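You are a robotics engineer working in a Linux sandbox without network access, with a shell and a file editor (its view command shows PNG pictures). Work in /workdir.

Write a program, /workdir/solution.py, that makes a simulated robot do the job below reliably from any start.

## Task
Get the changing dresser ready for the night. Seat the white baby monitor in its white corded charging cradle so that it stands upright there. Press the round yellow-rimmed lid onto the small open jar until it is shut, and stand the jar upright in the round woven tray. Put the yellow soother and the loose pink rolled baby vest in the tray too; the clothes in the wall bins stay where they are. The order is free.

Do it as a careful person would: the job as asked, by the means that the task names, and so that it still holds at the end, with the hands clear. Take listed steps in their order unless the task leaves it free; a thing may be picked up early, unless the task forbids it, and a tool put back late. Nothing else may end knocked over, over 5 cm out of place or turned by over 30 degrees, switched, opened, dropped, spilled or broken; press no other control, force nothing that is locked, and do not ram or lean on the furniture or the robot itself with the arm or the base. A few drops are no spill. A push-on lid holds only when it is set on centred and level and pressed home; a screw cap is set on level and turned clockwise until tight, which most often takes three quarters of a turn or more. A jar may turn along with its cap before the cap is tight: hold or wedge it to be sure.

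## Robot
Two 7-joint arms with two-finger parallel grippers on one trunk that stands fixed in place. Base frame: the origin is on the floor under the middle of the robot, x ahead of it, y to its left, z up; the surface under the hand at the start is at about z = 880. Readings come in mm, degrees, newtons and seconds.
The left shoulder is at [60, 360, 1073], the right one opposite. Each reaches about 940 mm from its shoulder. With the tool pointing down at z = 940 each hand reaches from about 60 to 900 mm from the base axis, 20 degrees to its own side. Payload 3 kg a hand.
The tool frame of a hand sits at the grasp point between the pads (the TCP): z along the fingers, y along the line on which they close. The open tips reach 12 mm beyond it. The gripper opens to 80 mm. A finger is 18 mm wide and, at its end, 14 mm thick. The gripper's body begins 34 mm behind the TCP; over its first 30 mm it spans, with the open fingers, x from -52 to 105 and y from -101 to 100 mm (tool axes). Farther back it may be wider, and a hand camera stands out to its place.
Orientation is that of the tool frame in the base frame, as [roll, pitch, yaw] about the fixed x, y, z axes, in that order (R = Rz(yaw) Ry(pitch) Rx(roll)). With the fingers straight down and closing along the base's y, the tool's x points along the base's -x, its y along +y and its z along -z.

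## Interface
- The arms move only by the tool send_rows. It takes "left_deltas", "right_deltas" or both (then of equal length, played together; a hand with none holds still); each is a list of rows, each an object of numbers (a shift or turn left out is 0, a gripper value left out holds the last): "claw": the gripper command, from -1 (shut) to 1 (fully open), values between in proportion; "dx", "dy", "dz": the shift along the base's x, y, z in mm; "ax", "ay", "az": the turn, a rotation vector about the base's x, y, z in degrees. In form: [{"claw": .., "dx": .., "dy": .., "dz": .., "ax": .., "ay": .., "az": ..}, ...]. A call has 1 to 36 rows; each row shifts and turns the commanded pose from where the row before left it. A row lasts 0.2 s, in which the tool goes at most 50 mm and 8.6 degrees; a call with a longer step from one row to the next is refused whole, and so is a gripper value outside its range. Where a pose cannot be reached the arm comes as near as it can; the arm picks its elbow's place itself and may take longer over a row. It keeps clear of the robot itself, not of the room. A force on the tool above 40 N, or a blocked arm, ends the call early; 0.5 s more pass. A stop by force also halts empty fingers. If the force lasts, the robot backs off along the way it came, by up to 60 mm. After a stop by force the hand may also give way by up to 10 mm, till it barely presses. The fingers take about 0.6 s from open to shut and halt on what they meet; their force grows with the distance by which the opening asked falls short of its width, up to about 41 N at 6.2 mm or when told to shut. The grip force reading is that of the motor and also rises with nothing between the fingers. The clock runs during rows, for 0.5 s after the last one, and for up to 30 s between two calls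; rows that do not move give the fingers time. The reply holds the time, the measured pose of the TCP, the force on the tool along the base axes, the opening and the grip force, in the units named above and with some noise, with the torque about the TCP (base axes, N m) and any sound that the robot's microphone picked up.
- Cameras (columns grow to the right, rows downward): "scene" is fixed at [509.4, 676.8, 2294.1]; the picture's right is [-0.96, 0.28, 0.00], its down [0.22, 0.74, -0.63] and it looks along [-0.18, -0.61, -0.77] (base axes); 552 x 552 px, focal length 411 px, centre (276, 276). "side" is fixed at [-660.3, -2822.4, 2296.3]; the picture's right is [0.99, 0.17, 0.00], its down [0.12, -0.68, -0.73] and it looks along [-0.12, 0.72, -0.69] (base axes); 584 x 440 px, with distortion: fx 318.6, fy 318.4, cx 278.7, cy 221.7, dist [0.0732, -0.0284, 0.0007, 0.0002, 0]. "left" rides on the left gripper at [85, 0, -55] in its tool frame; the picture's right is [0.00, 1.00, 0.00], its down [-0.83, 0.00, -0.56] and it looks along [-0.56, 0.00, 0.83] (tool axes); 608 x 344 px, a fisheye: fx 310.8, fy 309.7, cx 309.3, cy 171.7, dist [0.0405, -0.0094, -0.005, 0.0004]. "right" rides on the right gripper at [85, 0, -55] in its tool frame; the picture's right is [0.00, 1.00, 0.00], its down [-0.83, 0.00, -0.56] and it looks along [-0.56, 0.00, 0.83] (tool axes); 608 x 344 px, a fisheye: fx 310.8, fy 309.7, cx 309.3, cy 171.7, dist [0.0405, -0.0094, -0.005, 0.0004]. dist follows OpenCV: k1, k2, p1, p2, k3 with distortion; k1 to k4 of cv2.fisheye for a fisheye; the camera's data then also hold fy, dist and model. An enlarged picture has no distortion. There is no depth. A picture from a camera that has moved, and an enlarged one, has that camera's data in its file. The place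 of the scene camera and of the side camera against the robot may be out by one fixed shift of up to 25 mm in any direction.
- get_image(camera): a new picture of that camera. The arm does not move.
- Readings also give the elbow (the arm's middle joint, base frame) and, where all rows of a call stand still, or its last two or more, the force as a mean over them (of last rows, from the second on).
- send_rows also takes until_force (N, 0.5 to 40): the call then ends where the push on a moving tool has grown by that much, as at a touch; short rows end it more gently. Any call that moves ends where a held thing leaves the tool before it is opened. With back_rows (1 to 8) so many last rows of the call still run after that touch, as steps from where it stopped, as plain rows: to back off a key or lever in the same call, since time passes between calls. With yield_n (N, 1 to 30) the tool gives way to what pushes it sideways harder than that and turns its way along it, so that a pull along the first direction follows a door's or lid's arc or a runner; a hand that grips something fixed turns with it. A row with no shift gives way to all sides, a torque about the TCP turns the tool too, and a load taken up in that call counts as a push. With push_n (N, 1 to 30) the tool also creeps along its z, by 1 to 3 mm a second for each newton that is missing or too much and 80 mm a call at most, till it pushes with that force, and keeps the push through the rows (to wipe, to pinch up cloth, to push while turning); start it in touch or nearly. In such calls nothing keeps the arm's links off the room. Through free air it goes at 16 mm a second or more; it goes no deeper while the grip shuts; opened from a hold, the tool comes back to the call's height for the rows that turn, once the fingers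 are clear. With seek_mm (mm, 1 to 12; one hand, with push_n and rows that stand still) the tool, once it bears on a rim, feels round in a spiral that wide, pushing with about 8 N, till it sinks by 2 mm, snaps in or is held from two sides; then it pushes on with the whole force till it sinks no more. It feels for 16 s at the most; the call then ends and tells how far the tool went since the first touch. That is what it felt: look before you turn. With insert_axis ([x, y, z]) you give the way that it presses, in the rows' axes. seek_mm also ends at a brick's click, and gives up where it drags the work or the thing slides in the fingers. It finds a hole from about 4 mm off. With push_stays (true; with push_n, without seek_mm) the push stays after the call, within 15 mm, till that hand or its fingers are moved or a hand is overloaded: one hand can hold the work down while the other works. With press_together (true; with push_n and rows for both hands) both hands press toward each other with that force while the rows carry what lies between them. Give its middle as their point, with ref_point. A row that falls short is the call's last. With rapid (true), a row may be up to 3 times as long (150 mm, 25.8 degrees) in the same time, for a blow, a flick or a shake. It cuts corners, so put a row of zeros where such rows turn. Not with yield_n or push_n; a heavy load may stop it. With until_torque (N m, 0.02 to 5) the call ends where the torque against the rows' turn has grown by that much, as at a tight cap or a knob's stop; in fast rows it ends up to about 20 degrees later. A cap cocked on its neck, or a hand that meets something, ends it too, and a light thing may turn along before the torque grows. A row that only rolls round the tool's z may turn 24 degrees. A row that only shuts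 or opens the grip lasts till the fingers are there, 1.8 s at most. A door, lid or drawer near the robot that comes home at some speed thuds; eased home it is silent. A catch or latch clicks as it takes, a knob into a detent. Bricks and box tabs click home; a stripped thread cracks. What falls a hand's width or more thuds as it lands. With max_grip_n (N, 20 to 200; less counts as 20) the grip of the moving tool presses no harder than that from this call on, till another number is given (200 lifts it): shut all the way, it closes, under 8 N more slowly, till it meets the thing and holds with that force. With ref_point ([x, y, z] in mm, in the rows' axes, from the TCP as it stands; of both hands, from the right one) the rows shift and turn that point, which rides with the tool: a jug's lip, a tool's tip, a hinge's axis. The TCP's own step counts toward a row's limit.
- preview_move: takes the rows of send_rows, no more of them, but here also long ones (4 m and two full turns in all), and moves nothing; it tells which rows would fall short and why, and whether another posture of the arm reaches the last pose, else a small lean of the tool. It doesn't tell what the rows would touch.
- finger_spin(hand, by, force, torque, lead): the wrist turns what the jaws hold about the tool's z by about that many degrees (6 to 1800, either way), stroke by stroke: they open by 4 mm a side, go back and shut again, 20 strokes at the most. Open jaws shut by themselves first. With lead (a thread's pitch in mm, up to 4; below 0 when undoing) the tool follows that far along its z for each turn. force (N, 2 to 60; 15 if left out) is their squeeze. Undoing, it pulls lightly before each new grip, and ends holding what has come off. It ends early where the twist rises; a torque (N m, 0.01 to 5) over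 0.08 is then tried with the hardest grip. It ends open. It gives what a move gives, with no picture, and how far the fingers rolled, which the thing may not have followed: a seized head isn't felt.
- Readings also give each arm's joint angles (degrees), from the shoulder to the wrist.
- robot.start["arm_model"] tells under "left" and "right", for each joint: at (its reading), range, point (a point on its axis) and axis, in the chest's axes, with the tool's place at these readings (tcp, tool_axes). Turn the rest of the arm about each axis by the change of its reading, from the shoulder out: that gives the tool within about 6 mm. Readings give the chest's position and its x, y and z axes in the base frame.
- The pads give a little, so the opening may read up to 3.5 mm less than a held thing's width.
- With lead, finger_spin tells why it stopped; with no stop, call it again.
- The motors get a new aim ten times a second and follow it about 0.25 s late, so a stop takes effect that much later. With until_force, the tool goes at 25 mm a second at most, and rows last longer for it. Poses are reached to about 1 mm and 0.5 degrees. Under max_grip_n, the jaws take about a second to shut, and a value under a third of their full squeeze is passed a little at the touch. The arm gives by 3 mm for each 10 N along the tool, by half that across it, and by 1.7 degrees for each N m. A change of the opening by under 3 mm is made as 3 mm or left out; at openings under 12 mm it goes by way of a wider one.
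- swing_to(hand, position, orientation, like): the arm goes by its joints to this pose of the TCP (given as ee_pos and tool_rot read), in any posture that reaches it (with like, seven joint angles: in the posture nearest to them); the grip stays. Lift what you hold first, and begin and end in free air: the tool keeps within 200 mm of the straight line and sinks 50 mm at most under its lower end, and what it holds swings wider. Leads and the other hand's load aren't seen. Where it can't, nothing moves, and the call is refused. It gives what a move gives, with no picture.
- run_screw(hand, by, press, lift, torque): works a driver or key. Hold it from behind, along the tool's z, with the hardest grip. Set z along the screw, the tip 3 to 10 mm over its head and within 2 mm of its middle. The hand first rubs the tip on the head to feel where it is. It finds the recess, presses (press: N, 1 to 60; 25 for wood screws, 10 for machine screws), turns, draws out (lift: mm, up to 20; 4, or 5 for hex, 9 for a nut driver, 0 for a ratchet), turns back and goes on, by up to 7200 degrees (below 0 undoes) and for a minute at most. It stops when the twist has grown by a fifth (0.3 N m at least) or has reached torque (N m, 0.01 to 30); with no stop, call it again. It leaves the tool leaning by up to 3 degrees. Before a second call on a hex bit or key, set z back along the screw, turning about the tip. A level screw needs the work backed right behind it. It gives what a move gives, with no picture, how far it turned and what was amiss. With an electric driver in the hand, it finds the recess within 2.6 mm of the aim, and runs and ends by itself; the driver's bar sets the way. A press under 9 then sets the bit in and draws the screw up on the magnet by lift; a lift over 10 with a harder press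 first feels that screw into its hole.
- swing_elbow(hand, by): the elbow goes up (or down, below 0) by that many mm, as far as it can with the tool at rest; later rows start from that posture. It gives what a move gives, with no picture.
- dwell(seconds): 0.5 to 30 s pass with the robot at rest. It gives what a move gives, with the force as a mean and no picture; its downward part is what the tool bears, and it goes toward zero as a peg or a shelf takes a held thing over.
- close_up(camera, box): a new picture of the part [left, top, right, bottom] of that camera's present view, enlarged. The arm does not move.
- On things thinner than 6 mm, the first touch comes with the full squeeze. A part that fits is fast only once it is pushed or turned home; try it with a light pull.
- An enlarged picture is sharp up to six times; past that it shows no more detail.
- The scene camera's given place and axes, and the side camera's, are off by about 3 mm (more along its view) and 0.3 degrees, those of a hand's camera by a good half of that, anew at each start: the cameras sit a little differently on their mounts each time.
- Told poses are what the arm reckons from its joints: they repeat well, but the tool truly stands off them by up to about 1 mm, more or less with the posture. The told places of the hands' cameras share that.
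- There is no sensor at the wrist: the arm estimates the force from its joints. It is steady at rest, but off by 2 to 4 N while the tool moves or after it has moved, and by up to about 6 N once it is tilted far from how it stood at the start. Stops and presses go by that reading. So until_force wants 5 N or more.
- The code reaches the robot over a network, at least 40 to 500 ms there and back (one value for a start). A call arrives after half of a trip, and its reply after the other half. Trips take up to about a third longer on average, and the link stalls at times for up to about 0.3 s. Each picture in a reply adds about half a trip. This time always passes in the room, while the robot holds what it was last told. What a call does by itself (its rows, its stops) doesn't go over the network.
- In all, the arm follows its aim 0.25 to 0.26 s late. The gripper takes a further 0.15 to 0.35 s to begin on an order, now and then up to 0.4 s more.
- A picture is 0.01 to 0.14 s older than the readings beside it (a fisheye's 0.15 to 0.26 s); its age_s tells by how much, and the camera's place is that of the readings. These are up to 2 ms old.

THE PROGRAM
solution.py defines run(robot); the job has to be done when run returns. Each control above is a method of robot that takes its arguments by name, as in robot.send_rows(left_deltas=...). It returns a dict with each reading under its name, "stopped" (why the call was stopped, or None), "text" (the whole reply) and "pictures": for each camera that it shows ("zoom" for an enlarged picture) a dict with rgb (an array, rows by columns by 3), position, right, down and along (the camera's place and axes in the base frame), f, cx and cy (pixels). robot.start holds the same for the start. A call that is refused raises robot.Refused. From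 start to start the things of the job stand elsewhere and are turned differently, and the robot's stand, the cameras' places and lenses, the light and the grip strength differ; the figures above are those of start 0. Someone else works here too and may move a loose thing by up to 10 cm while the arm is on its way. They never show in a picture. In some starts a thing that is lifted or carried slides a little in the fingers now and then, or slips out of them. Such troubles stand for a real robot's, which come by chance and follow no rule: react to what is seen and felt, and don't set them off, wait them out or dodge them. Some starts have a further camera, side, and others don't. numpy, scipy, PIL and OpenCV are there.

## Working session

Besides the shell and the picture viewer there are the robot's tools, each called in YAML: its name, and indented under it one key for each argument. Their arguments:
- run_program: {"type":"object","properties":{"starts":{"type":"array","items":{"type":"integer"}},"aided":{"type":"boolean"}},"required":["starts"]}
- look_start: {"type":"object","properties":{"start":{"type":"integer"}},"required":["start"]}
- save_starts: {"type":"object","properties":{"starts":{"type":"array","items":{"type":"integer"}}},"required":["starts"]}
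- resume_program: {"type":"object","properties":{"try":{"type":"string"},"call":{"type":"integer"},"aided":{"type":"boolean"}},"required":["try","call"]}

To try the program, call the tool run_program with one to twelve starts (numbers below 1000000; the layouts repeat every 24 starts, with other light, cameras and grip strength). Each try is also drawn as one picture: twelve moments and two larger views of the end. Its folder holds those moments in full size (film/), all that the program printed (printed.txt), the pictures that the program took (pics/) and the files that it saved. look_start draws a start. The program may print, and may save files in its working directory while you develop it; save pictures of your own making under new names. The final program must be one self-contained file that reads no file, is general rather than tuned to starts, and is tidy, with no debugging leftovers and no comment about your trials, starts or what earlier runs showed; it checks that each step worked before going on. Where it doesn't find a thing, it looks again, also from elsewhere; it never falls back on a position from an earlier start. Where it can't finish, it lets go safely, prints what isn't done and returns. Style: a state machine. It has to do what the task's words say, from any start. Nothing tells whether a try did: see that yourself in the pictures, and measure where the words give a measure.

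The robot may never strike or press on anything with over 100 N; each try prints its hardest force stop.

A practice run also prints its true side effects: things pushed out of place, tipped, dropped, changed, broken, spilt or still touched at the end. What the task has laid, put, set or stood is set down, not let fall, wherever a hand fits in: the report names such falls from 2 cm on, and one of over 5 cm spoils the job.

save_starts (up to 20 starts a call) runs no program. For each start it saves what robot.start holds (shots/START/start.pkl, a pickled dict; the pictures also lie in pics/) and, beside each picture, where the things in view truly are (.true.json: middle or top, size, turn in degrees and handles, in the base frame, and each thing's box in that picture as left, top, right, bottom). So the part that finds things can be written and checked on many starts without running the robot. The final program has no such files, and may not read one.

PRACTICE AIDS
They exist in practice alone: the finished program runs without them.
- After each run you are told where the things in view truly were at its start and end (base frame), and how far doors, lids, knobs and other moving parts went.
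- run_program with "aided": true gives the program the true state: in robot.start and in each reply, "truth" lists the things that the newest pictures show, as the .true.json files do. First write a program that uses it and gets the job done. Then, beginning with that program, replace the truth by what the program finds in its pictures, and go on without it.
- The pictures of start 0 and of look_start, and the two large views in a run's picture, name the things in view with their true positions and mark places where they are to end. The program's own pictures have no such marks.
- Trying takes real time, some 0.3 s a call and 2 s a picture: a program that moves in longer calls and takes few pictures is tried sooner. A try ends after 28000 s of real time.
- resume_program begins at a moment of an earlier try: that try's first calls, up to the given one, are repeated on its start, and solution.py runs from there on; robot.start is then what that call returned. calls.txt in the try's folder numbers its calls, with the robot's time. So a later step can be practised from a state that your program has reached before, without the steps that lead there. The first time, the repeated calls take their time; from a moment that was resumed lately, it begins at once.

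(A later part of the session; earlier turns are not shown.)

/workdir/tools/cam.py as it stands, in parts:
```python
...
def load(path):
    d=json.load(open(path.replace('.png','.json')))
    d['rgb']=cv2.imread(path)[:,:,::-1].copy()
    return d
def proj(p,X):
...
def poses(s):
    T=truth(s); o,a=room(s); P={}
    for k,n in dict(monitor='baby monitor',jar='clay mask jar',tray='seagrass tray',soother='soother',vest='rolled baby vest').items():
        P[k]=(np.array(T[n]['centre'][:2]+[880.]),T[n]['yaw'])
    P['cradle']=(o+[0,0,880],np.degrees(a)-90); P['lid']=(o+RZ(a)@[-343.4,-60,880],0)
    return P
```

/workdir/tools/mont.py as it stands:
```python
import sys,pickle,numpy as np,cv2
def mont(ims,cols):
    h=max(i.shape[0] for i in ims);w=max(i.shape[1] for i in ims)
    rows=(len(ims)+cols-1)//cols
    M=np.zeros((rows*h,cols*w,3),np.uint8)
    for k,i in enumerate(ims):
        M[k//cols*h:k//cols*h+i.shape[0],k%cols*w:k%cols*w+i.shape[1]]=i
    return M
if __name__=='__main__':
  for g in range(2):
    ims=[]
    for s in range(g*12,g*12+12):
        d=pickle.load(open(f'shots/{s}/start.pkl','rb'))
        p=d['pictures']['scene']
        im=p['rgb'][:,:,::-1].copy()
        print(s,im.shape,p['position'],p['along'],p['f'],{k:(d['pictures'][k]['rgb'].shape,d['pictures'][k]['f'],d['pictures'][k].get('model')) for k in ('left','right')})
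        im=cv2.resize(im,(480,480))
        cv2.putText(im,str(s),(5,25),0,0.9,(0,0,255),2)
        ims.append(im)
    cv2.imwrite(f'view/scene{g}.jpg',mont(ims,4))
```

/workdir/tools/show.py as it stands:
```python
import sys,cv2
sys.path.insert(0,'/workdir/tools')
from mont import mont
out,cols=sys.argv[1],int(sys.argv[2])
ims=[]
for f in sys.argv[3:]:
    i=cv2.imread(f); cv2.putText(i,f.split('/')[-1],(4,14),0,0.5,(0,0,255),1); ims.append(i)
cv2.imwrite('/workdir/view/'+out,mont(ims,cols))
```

View /workdir/start0/pics/000_scene.png

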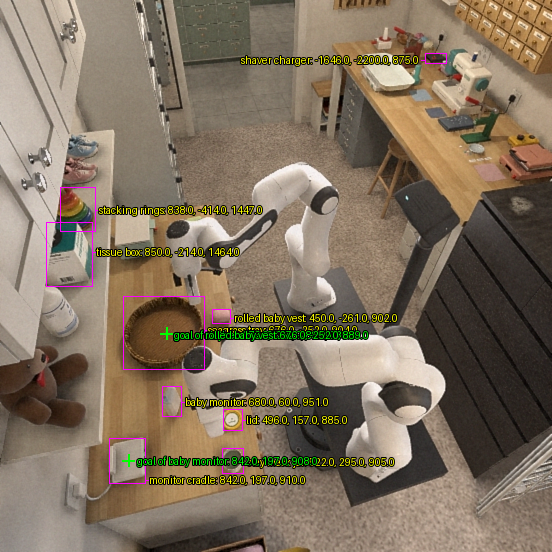

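```bash
cd /workdir; ls shots/0 shots/0/pics; ls runs/003_start0 runs/003_start0/pics runs/004_start0/pics | head -150; cat shots/0/pics/*left.true.json | head -60; python3 -c "
import pickle
d=pickle.load(open('shots/0/start.pkl','rb'))
print(d['arm_model']); print({k:v for k,v in d['pictures']['left'].items() if k!='rgb'})"; python3 tools/show.py a.jpg 2 shots/0/pics/*left.png shots/0/pics/*right.png shots/5/pics/*left.png shots/5/pics/*right.png shots/11/pics/*left.png shots/11/pics/*right.png
```

```text
shots/0:
pics
start.pkl

shots/0/pics:
000_left.json
000_left.png
000_left.true.json
000_right.json
000_right.png
000_right.true.json
000_scene.json
000_scene.png
000_scene.true.json
000_side.json
000_side.png
000_side.true.json
runs/003_start0:
calls.txt
cradle.pkl
cradle2.pkl
cradle2z.pkl
cradlez.pkl
film
film.png
jar.pkl
jarz.pkl
lid.pkl
lid2.pkl
lid2z.pkl
lidz.pkl
mon.pkl
monz.pkl
pics
printed.txt
solution.py
soother.pkl
sootherz.pkl
tray.pkl
trayz.pkl
vest.pkl
vestz.pkl
wall.pkl

runs/003_start0/pics:
000_left.json
000_left.png
000_right.json
000_right.png
000_scene.json
000_scene.png
000_side.json
000_side.png
002_left.json
002_left.png
003_zoom.json
003_zoom.png
005_left.json
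005_left.png
006_zoom.json
006_zoom.png
009_left.json
009_left.png
010_zoom.json
010_zoom.png
012_left.json
012_left.png
013_zoom.json
013_zoom.png
015_left.json
015_left.png
016_zoom.json
016_zoom.png
019_left.json
019_left.png
020_zoom.json
020_zoom.png
023_right.json
023_right.png
024_zoom.json
024_zoom.png
027_right.json
027_right.png
028_zoom.json
028_zoom.png
030_right.json
030_right.png
031_zoom.json
031_zoom.png
033_right.json
033_right.png

runs/004_start0/pics:
000_left.json
000_left.png
000_right.json
000_right.png
000_scene.json
000_scene.png
000_side.json
000_side.png
006_right.json
006_right.png
007_zoom.json
007_zoom.png
009_right.json
009_right.png
010_zoom.json
010_zoom.png
016_left.json
016_left.png
021_left.json
021_left.png
028_left.json
028_left.png
033_left.json
033_left.png
035_left.json
035_left.png
037_left.json
037_left.png
042_left.json
042_left.png
046_left.json
046_left.png
050_left.json
050_left.png
053_left.json
053_left.png
062_left.json
062_left.png
065_left.json
065_left.png
069_left.json
069_left.png
079_left.json
079_left.png
082_left.json
082_left.png
085_left.json
085_left.png
088_left.json
088_left.png
090_left.json
090_left.png
095_left.json
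095_left.png
099_left.json
099_left.png
102_left.json
102_left.png
104_left.json
104_left.png
110_right.json
110_right.png
113_right.json
113_right.png
117_right.json
117_right.png
120_right.json
120_right.png
127_right.json
127_right.png
131_right.json
131_right.png
134_right.json
134_right.png
{"time_s": 0.0, "things": [{"name": "baby monitor", "centre": [680.0, 60.0, 951.0], "size": [66.0, 34.0, 142.0], "yaw": 65.0, "tilt": 0, "foot_top_z": [880.0, 1022.0], "box": [142, 158, 222, 254]}, {"name": "monitor cradle seat", "top": [842.0, 197.0, 908.0], "size": [100.0, 64.0], "yaw": -93.0}, {"name": "shaver charger", "centre": [-1646.0, -2200.0, 875.0], "size": [110.0, 130.0, 30.0], "yaw": 87.0, "tilt": 0, "foot_top_z": [860.0, 890.0]}, {"name": "clay mask jar", "centre": [522.0, 295.0, 905.0], "size": [64.0, 64.0, 49.0], "yaw": 30.0, "tilt": 0, "foot_top_z": [880.0, 929.0], "box": [360, 20, 436, 94]}, {"name": "seagrass tray", "centre": [676.0, -252.0, 904.0], "size": [306.0, 306.0, 48.0], "yaw": -98.0, "tilt": 0, "foot_top_z": [880.0, 928.0], "box": [-35, 63, 113, 260]}, {"name": "soother", "centre": [445.0, -174.0, 895.0], "size": [50.0, 36.0, 31.0], "yaw": 82.0, "tilt": 0, "foot_top_z": [880.0, 911.0], "box": [-1, 1, 42, 49]}, {"name": "rolled baby vest", "centre": [450.0, -261.0, 902.0], "size": [48.0, 68.0, 45.0], "yaw": 86.0, "tilt": 0, "foot_top_z": [880.0, 925.0], "box": [-45, 5, 8, 80]}, {"name": "lid", "centre": [496.0, 157.0, 885.0], "size": [72.0, 72.0, 10.0], "yaw": -3.0, "tilt": 0, "foot_top_z": [880.0, 889.0], "box": [222, -10, 293, 60]}, {"name": "week rack wednesday bin", "centre": [866.0, -163.0, 1194.0], "handles": [[818.0, -160.0, 1263.0]], "moves": "turns", "axis": [-0.06, -1.0, 0.0], "pivot": [837.0, -161.0, 1154.0], "now": -0.0, "shut_open": [0.0, 48.0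]}, {"name": "week rack thursday bin", "centre": [858.0, -295.0, 1194.0], "handles": [[810.0, -292.0, 1263.0]], "moves": "turns", "axis": [-0.06, -1.0, 0.0], "pivot": [829.0, -293.0, 1154.0], "now": -0.0, "shut_open": [0.0, 48.0], "box": [-27, 338, -19, 348]}, {"name": "week rack monday bin", "centre": [881.0, 101.0, 1194.0], "handles": [[834.0, 103.0, 1263.0]], "moves": "turns", "axis": [-0.06, -1.0, 0.0], "pivot": [853.0, 102.0, 1154.0], "now": -0.0, "shut_open": [0.0, 48.0]}, {"name": "week rack tuesday bin", "centre": [874.0, -31.0, 1194.0], "handles": [[826.0, -28.0, 1263.0]], "moves": "turns", "axis": [-0.06, -1.0, 0.0], "pivot": [845.0, -30.0, 1154.0], "now": -0.0, "shut_open": [0.0, 48.0]}, {"name": "week rack friday bin", "centre": [850.0, -427.0, 1194.0], "handles": [[803.0, -424.0, 1263.0]], "moves": "turns", "axis": [-0.06, -1.0, 0.0], "pivot": [822.0, -425.0, 1154.0], "now": -0.0, "shut_open": [0.0, 48.0]}, {"name": "monitor cradle", "centre": [842.0, 197.0, 910.0], "size": [120.0, 100.0, 60.0], "yaw": -93.0, "tilt": 0, "foot_top_z": [880.0, 940.0], "box": [263, 236, 343, 301]}, {"name": "tissue box", "centre": [850.0, -214.0, 1464.0], "size": [115.0, 115.0, 169.0], "yaw": -93.0, "tilt": 0, "foot_top_z": [1380.0, 1549.0]}, {"name": "stacking rings", "centre": [838.0, -414.0, 1447.0], "size": [115.0, 115.0, 135.0], "yaw": -93.0, "tilt": 0, "foot_top_z": [1380.0, 1515.0]}]}{'left': {'at': [11.21, -9.85, 5.9, 117.33, 1.1, 72.48, 16.71], 'range': [[-164.0, 164.0], [-99.0, 99.0], [-164.0, 164.0], [6.0, 174.0], [-164.0, 164.0], [-33.0, 179.0], [-209.0, 119.0]], 'point': [[60.0, 360.0, 0.0], [60.0, 360.0, 0.0], [6.9, 370.5, 311.3], [84.6, 346.5, 325.4], [458.7, 232.6, 288.4], [458.7, 232.6, 288.4], [543.0, 207.3, 181.4]], 'axis': [[0.0, 0.0, -1.0], [0.1944, 0.9809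, 0.0], [0.1679, -0.0333, -0.9852], [0.2927, 0.956, 0.0176], [-0.9134, 0.2741, 0.301], [0.2873, 0.9579, -0.0007], [0.0002, 0.0006, 1.0]], 'slides': [False, False, False, False, False, False, False], 'tcp': [542.9, 207.2, 81.4], 'tool_axes': [[-1.0, -0.0003, 0.0002], [-0.0003, 1.0, -0.0006], [-0.0002, -0.0006, -1.0]]}, 'right': {'at': [9.51, -12.54, 7.59, 116.59, 1.69, 75.86, 16.51], 'range': [[-164.0, 164.0], [-99.0, 99.0], [-164.0, 164.0], [6.0, 174.0], [-164.0, 164.0], [-33.0, 179.0], [-209.0, 119.0]], 'point': [[60.0, -360.0, 0.0], [60.0, -360.0, 0.0], [-7.7, -371.3, 308.5], [69.2, -347.4, 326.2], [444.9, -233.5, 312.3], [444.9, -233.5, 312.3], [529.2, -208.6, 205.3]], 'axis': [[0.0, 0.0, 1.0], [-0.1652, 0.9863, 0.0], [-0.2142, -0.0359, 0.9761], [-0.2909, 0.9563, -0.0287], [0.9297, 0.2755, -0.2445], [-0.2841, 0.9588, -0.0001], [-0.0002, -0.0002, -1.0]], 'slides': [False, False, False, False, False, False, False], 'tcp': [529.2, -208.6, 105.3], 'tool_axes': [[-1.0, 0.0001, 0.0002], [0.0001, 1.0, -0.0002], [-0.0002, -0.0002, -1.0]]}}
{'position': array([ 457.4,  207.3, 1209.1]), 'right': array([1.e-04, 1.e+00, 2.e-04]), 'down': array([ 8.278e-01, -2.000e-04,  5.611e-01]), 'along': array([ 5.611e-01,  1.000e-04, -8.278e-01]), 'f': 310.8, 'cx': 309.3, 'cy': 171.7, 'fy': 309.7, 'dist': array([ 0.0405, -0.0094, -0.005 ,  0.0004]), 'model': 'fisheye', 'age_s': 0.214}
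```

View /workdir/view/a.jpg

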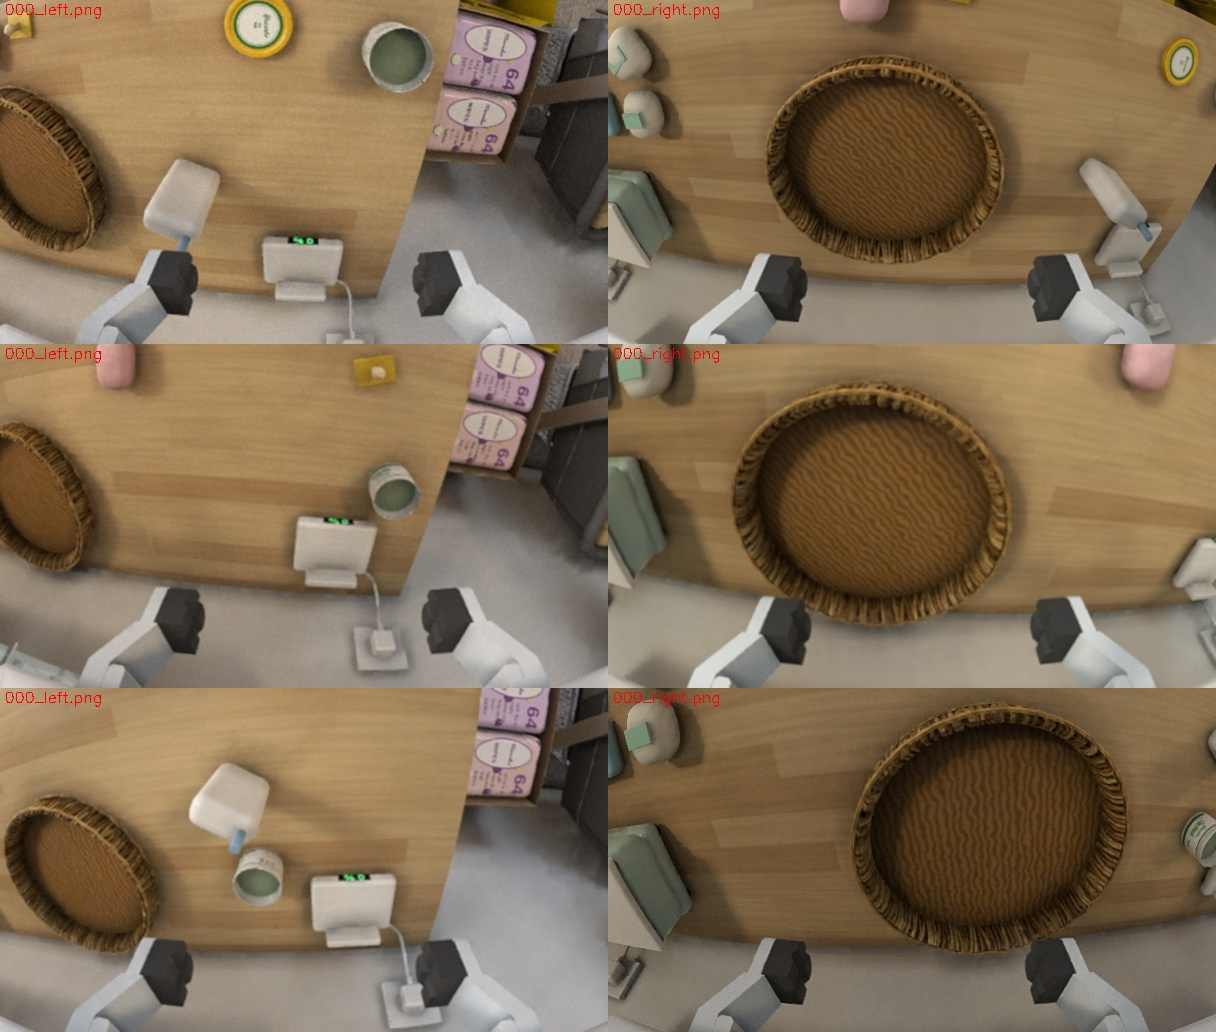

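```bash
cd /workdir; python3 - <<'E'
import sys; sys.path.insert(0,'tools')
from cam import *; from mont import mont
ims=[]
for s in range(24):
    P=poses(s); p=load(f'shots/{s}/pics/000_left.png'); c=P['monitor'][0]+[0,0,70]
    q=load(f'shots/{s}/pics/000_right.png')
    best=None
    for pic in (p,q):
        uv=proj(pic,c)
        d=np.hypot(uv[0]-304,(uv[1]-172)*2)
        if best is None or d<best[0]: best=(d,pic,uv)
    _,pic,uv=best
    im=cv2.getRectSubPix(pic['rgb'][:,:,::-1].copy(),(140,140),tuple(map(float,uv)))
    im=cv2.resize(cv2.rotate(im,cv2.ROTATE_180),(210,210),interpolation=cv2.INTER_CUBIC)
    cv2.putText(im,f"{s} {(P['monitor'][1]+90+180)%360-180:.0f}",(3,15),0,0.5,(0,0,255),1)
    ims.append(im)
cv2.imwrite('view/a.jpg',mont(ims,6))
E
```

```text
(no output)
```

View /workdir/view/a.jpg

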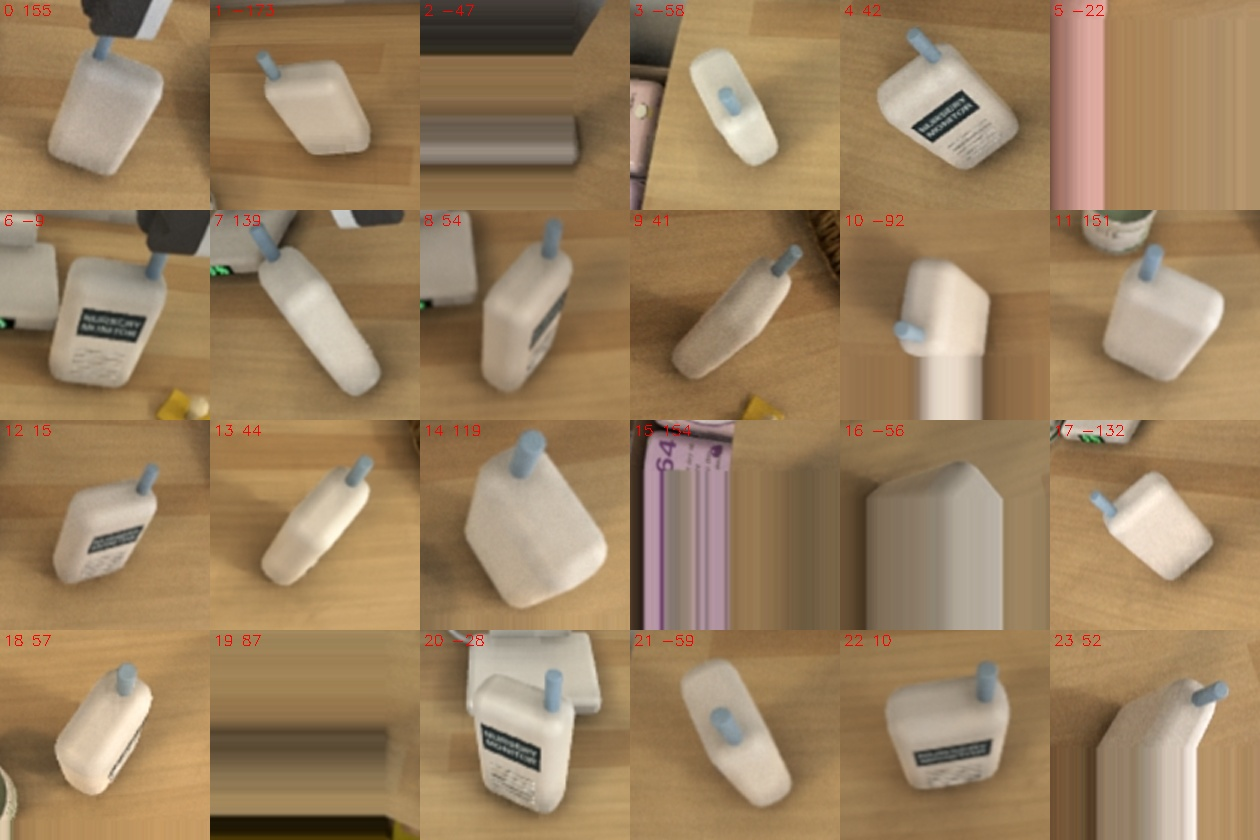

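```bash
cd /workdir; cat runs/004_start0/calls.txt | head -150 | cut -c1-150; grep -c . runs/004_start0/printed.txt; cat runs/004_start0/pics/028_left.json
```

```text
1 1.4 s send_rows
2 2.4 s send_rows
3 3.8 s send_rows
4 7.0 s send_rows
5 7.1 s get_image
6 7.3 s close_up
7 10.5 s send_rows
8 10.7 s get_image
9 10.8 s close_up
10 14.1 s send_rows
11 17.1 s send_rows
12 18.1 s send_rows
13 18.9 s send_rows
14 19.1 s get_image
15 20.1 s send_rows
16 21.2 s send_rows
17 22.0 s send_rows
18 22.1 s get_image
19 24.0 s send_rows
20 25.0 s send_rows
21 25.8 s send_rows
22 27.9 s send_rows
23 29.1 s send_rows
24 29.2 s get_image
25 30.1 s send_rows
26 31.5 s send_rows
27 32.5 s send_rows
28 32.6 s get_image
29 34.3 s send_rows
30 34.4 s get_image
31 36.5 s send_rows
32 36.9 s get_image
33 38.1 s send_rows
34 39.1 s send_rows
35 40.0 s send_rows
36 40.1 s get_image
37 43.0 s send_rows
38 44.2 s send_rows
39 44.4 s get_image
40 48.8 s send_rows
41 50.0 s send_rows
42 50.1 s get_image
43 51.4 s send_rows
44 52.6 s send_rows
45 52.7 s get_image
46 56.4 s send_rows
47 57.5 s send_rows
48 62.6 s send_rows
49 63.8 s send_rows
50 65.0 s send_rows
51 66.6 s send_rows
52 66.7 s get_image
53 70.4 s send_rows
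54 70.5 s get_image
55 72.4 s send_rows
56 73.4 s send_rows
57 74.8 s send_rows
58 74.9 s get_image
59 78.6 s send_rows
60 79.8 s send_rows
61 81.8 s send_rows
62 83.9 s send_rows
63 84.9 s send_rows
64 85.9 s send_rows
65 86.7 s send_rows
66 86.8 s get_image
67 90.4 s send_rows
68 90.5 s get_image
69 92.7 s send_rows
70 93.7 s send_rows
71 93.8 s get_image
72 95.5 s send_rows
73 95.7 s get_image
74 97.7 s send_rows
75 97.8 s get_image
76 99.9 s send_rows
77 100.9 s send_rows
78 101.7 s send_rows
79 101.8 s get_image
80 105.1 s send_rows
81 106.3 s send_rows
82 106.4 s get_image
83 107.7 s send_rows
84 109.6 s send_rows
85 109.8 s get_image
86 111.4 s send_rows
87 111.5 s get_image
88 114.0 s send_rows
89 117.0 s send_rows
90 118.0 s send_rows
91 118.8 s send_rows
92 118.9 s get_image
93 122.4 s send_rows
94 122.5 s get_image
95 125.4 s send_rows
96 126.4 s send_rows
97 128.0 s send_rows
98 128.1 s get_image
99 131.2 s send_rows
100 131.3 s get_image
101 133.0 s send_rows
102 136.3 s send_rows
103 137.6 s send_rows
104 139.2 s send_rows
105 141.0 s send_rows
106 141.1 s get_image
107 142.9 s send_rows
108 143.9 s send_rows
109 144.8 s send_rows
110 144.9 s get_image
111 148.7 s send_rows
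112 148.8 s get_image
113 151.9 s send_rows
114 153.0 s send_rows
115 154.6 s send_rows
116 154.7 s get_image
117 157.0 s send_rows
118 157.1 s get_image
119 158.8 s send_rows
120 161.4 s send_rows
121 162.6 s send_rows
122 164.1 s send_rows
123 165.7 s send_rows
124 165.8 s get_image
125 167.2 s send_rows
126 167.3 s get_image
287
{"position": [411.4, 156.6, 947.5], "right": [0.0004, 1.0, 0.0019], "down": [0.8313, -0.0013, 0.5558], "along": [0.5558, 0.0013, -0.8313], "f": 310.8, "cx": 309.3, "cy": 171.7, "fy": 309.7, "dist": [0.0405, -0.0094, -0.005, 0.0004], "model": "fisheye", "age_s": 0.227}
```

```bash
cd /workdir; python3 tools/show.py a.jpg 3 runs/004_start0/pics/0{16,21,28,33,35,37,42,46,50,53,62,65}_left.png; python3 tools/show.py b.jpg 3 runs/004_start0/pics/{069,079,082,085,088,090,095,099,102,104}_left.png runs/004_start0/pics/{110,113}_right.png
```

```text
(no output)
```

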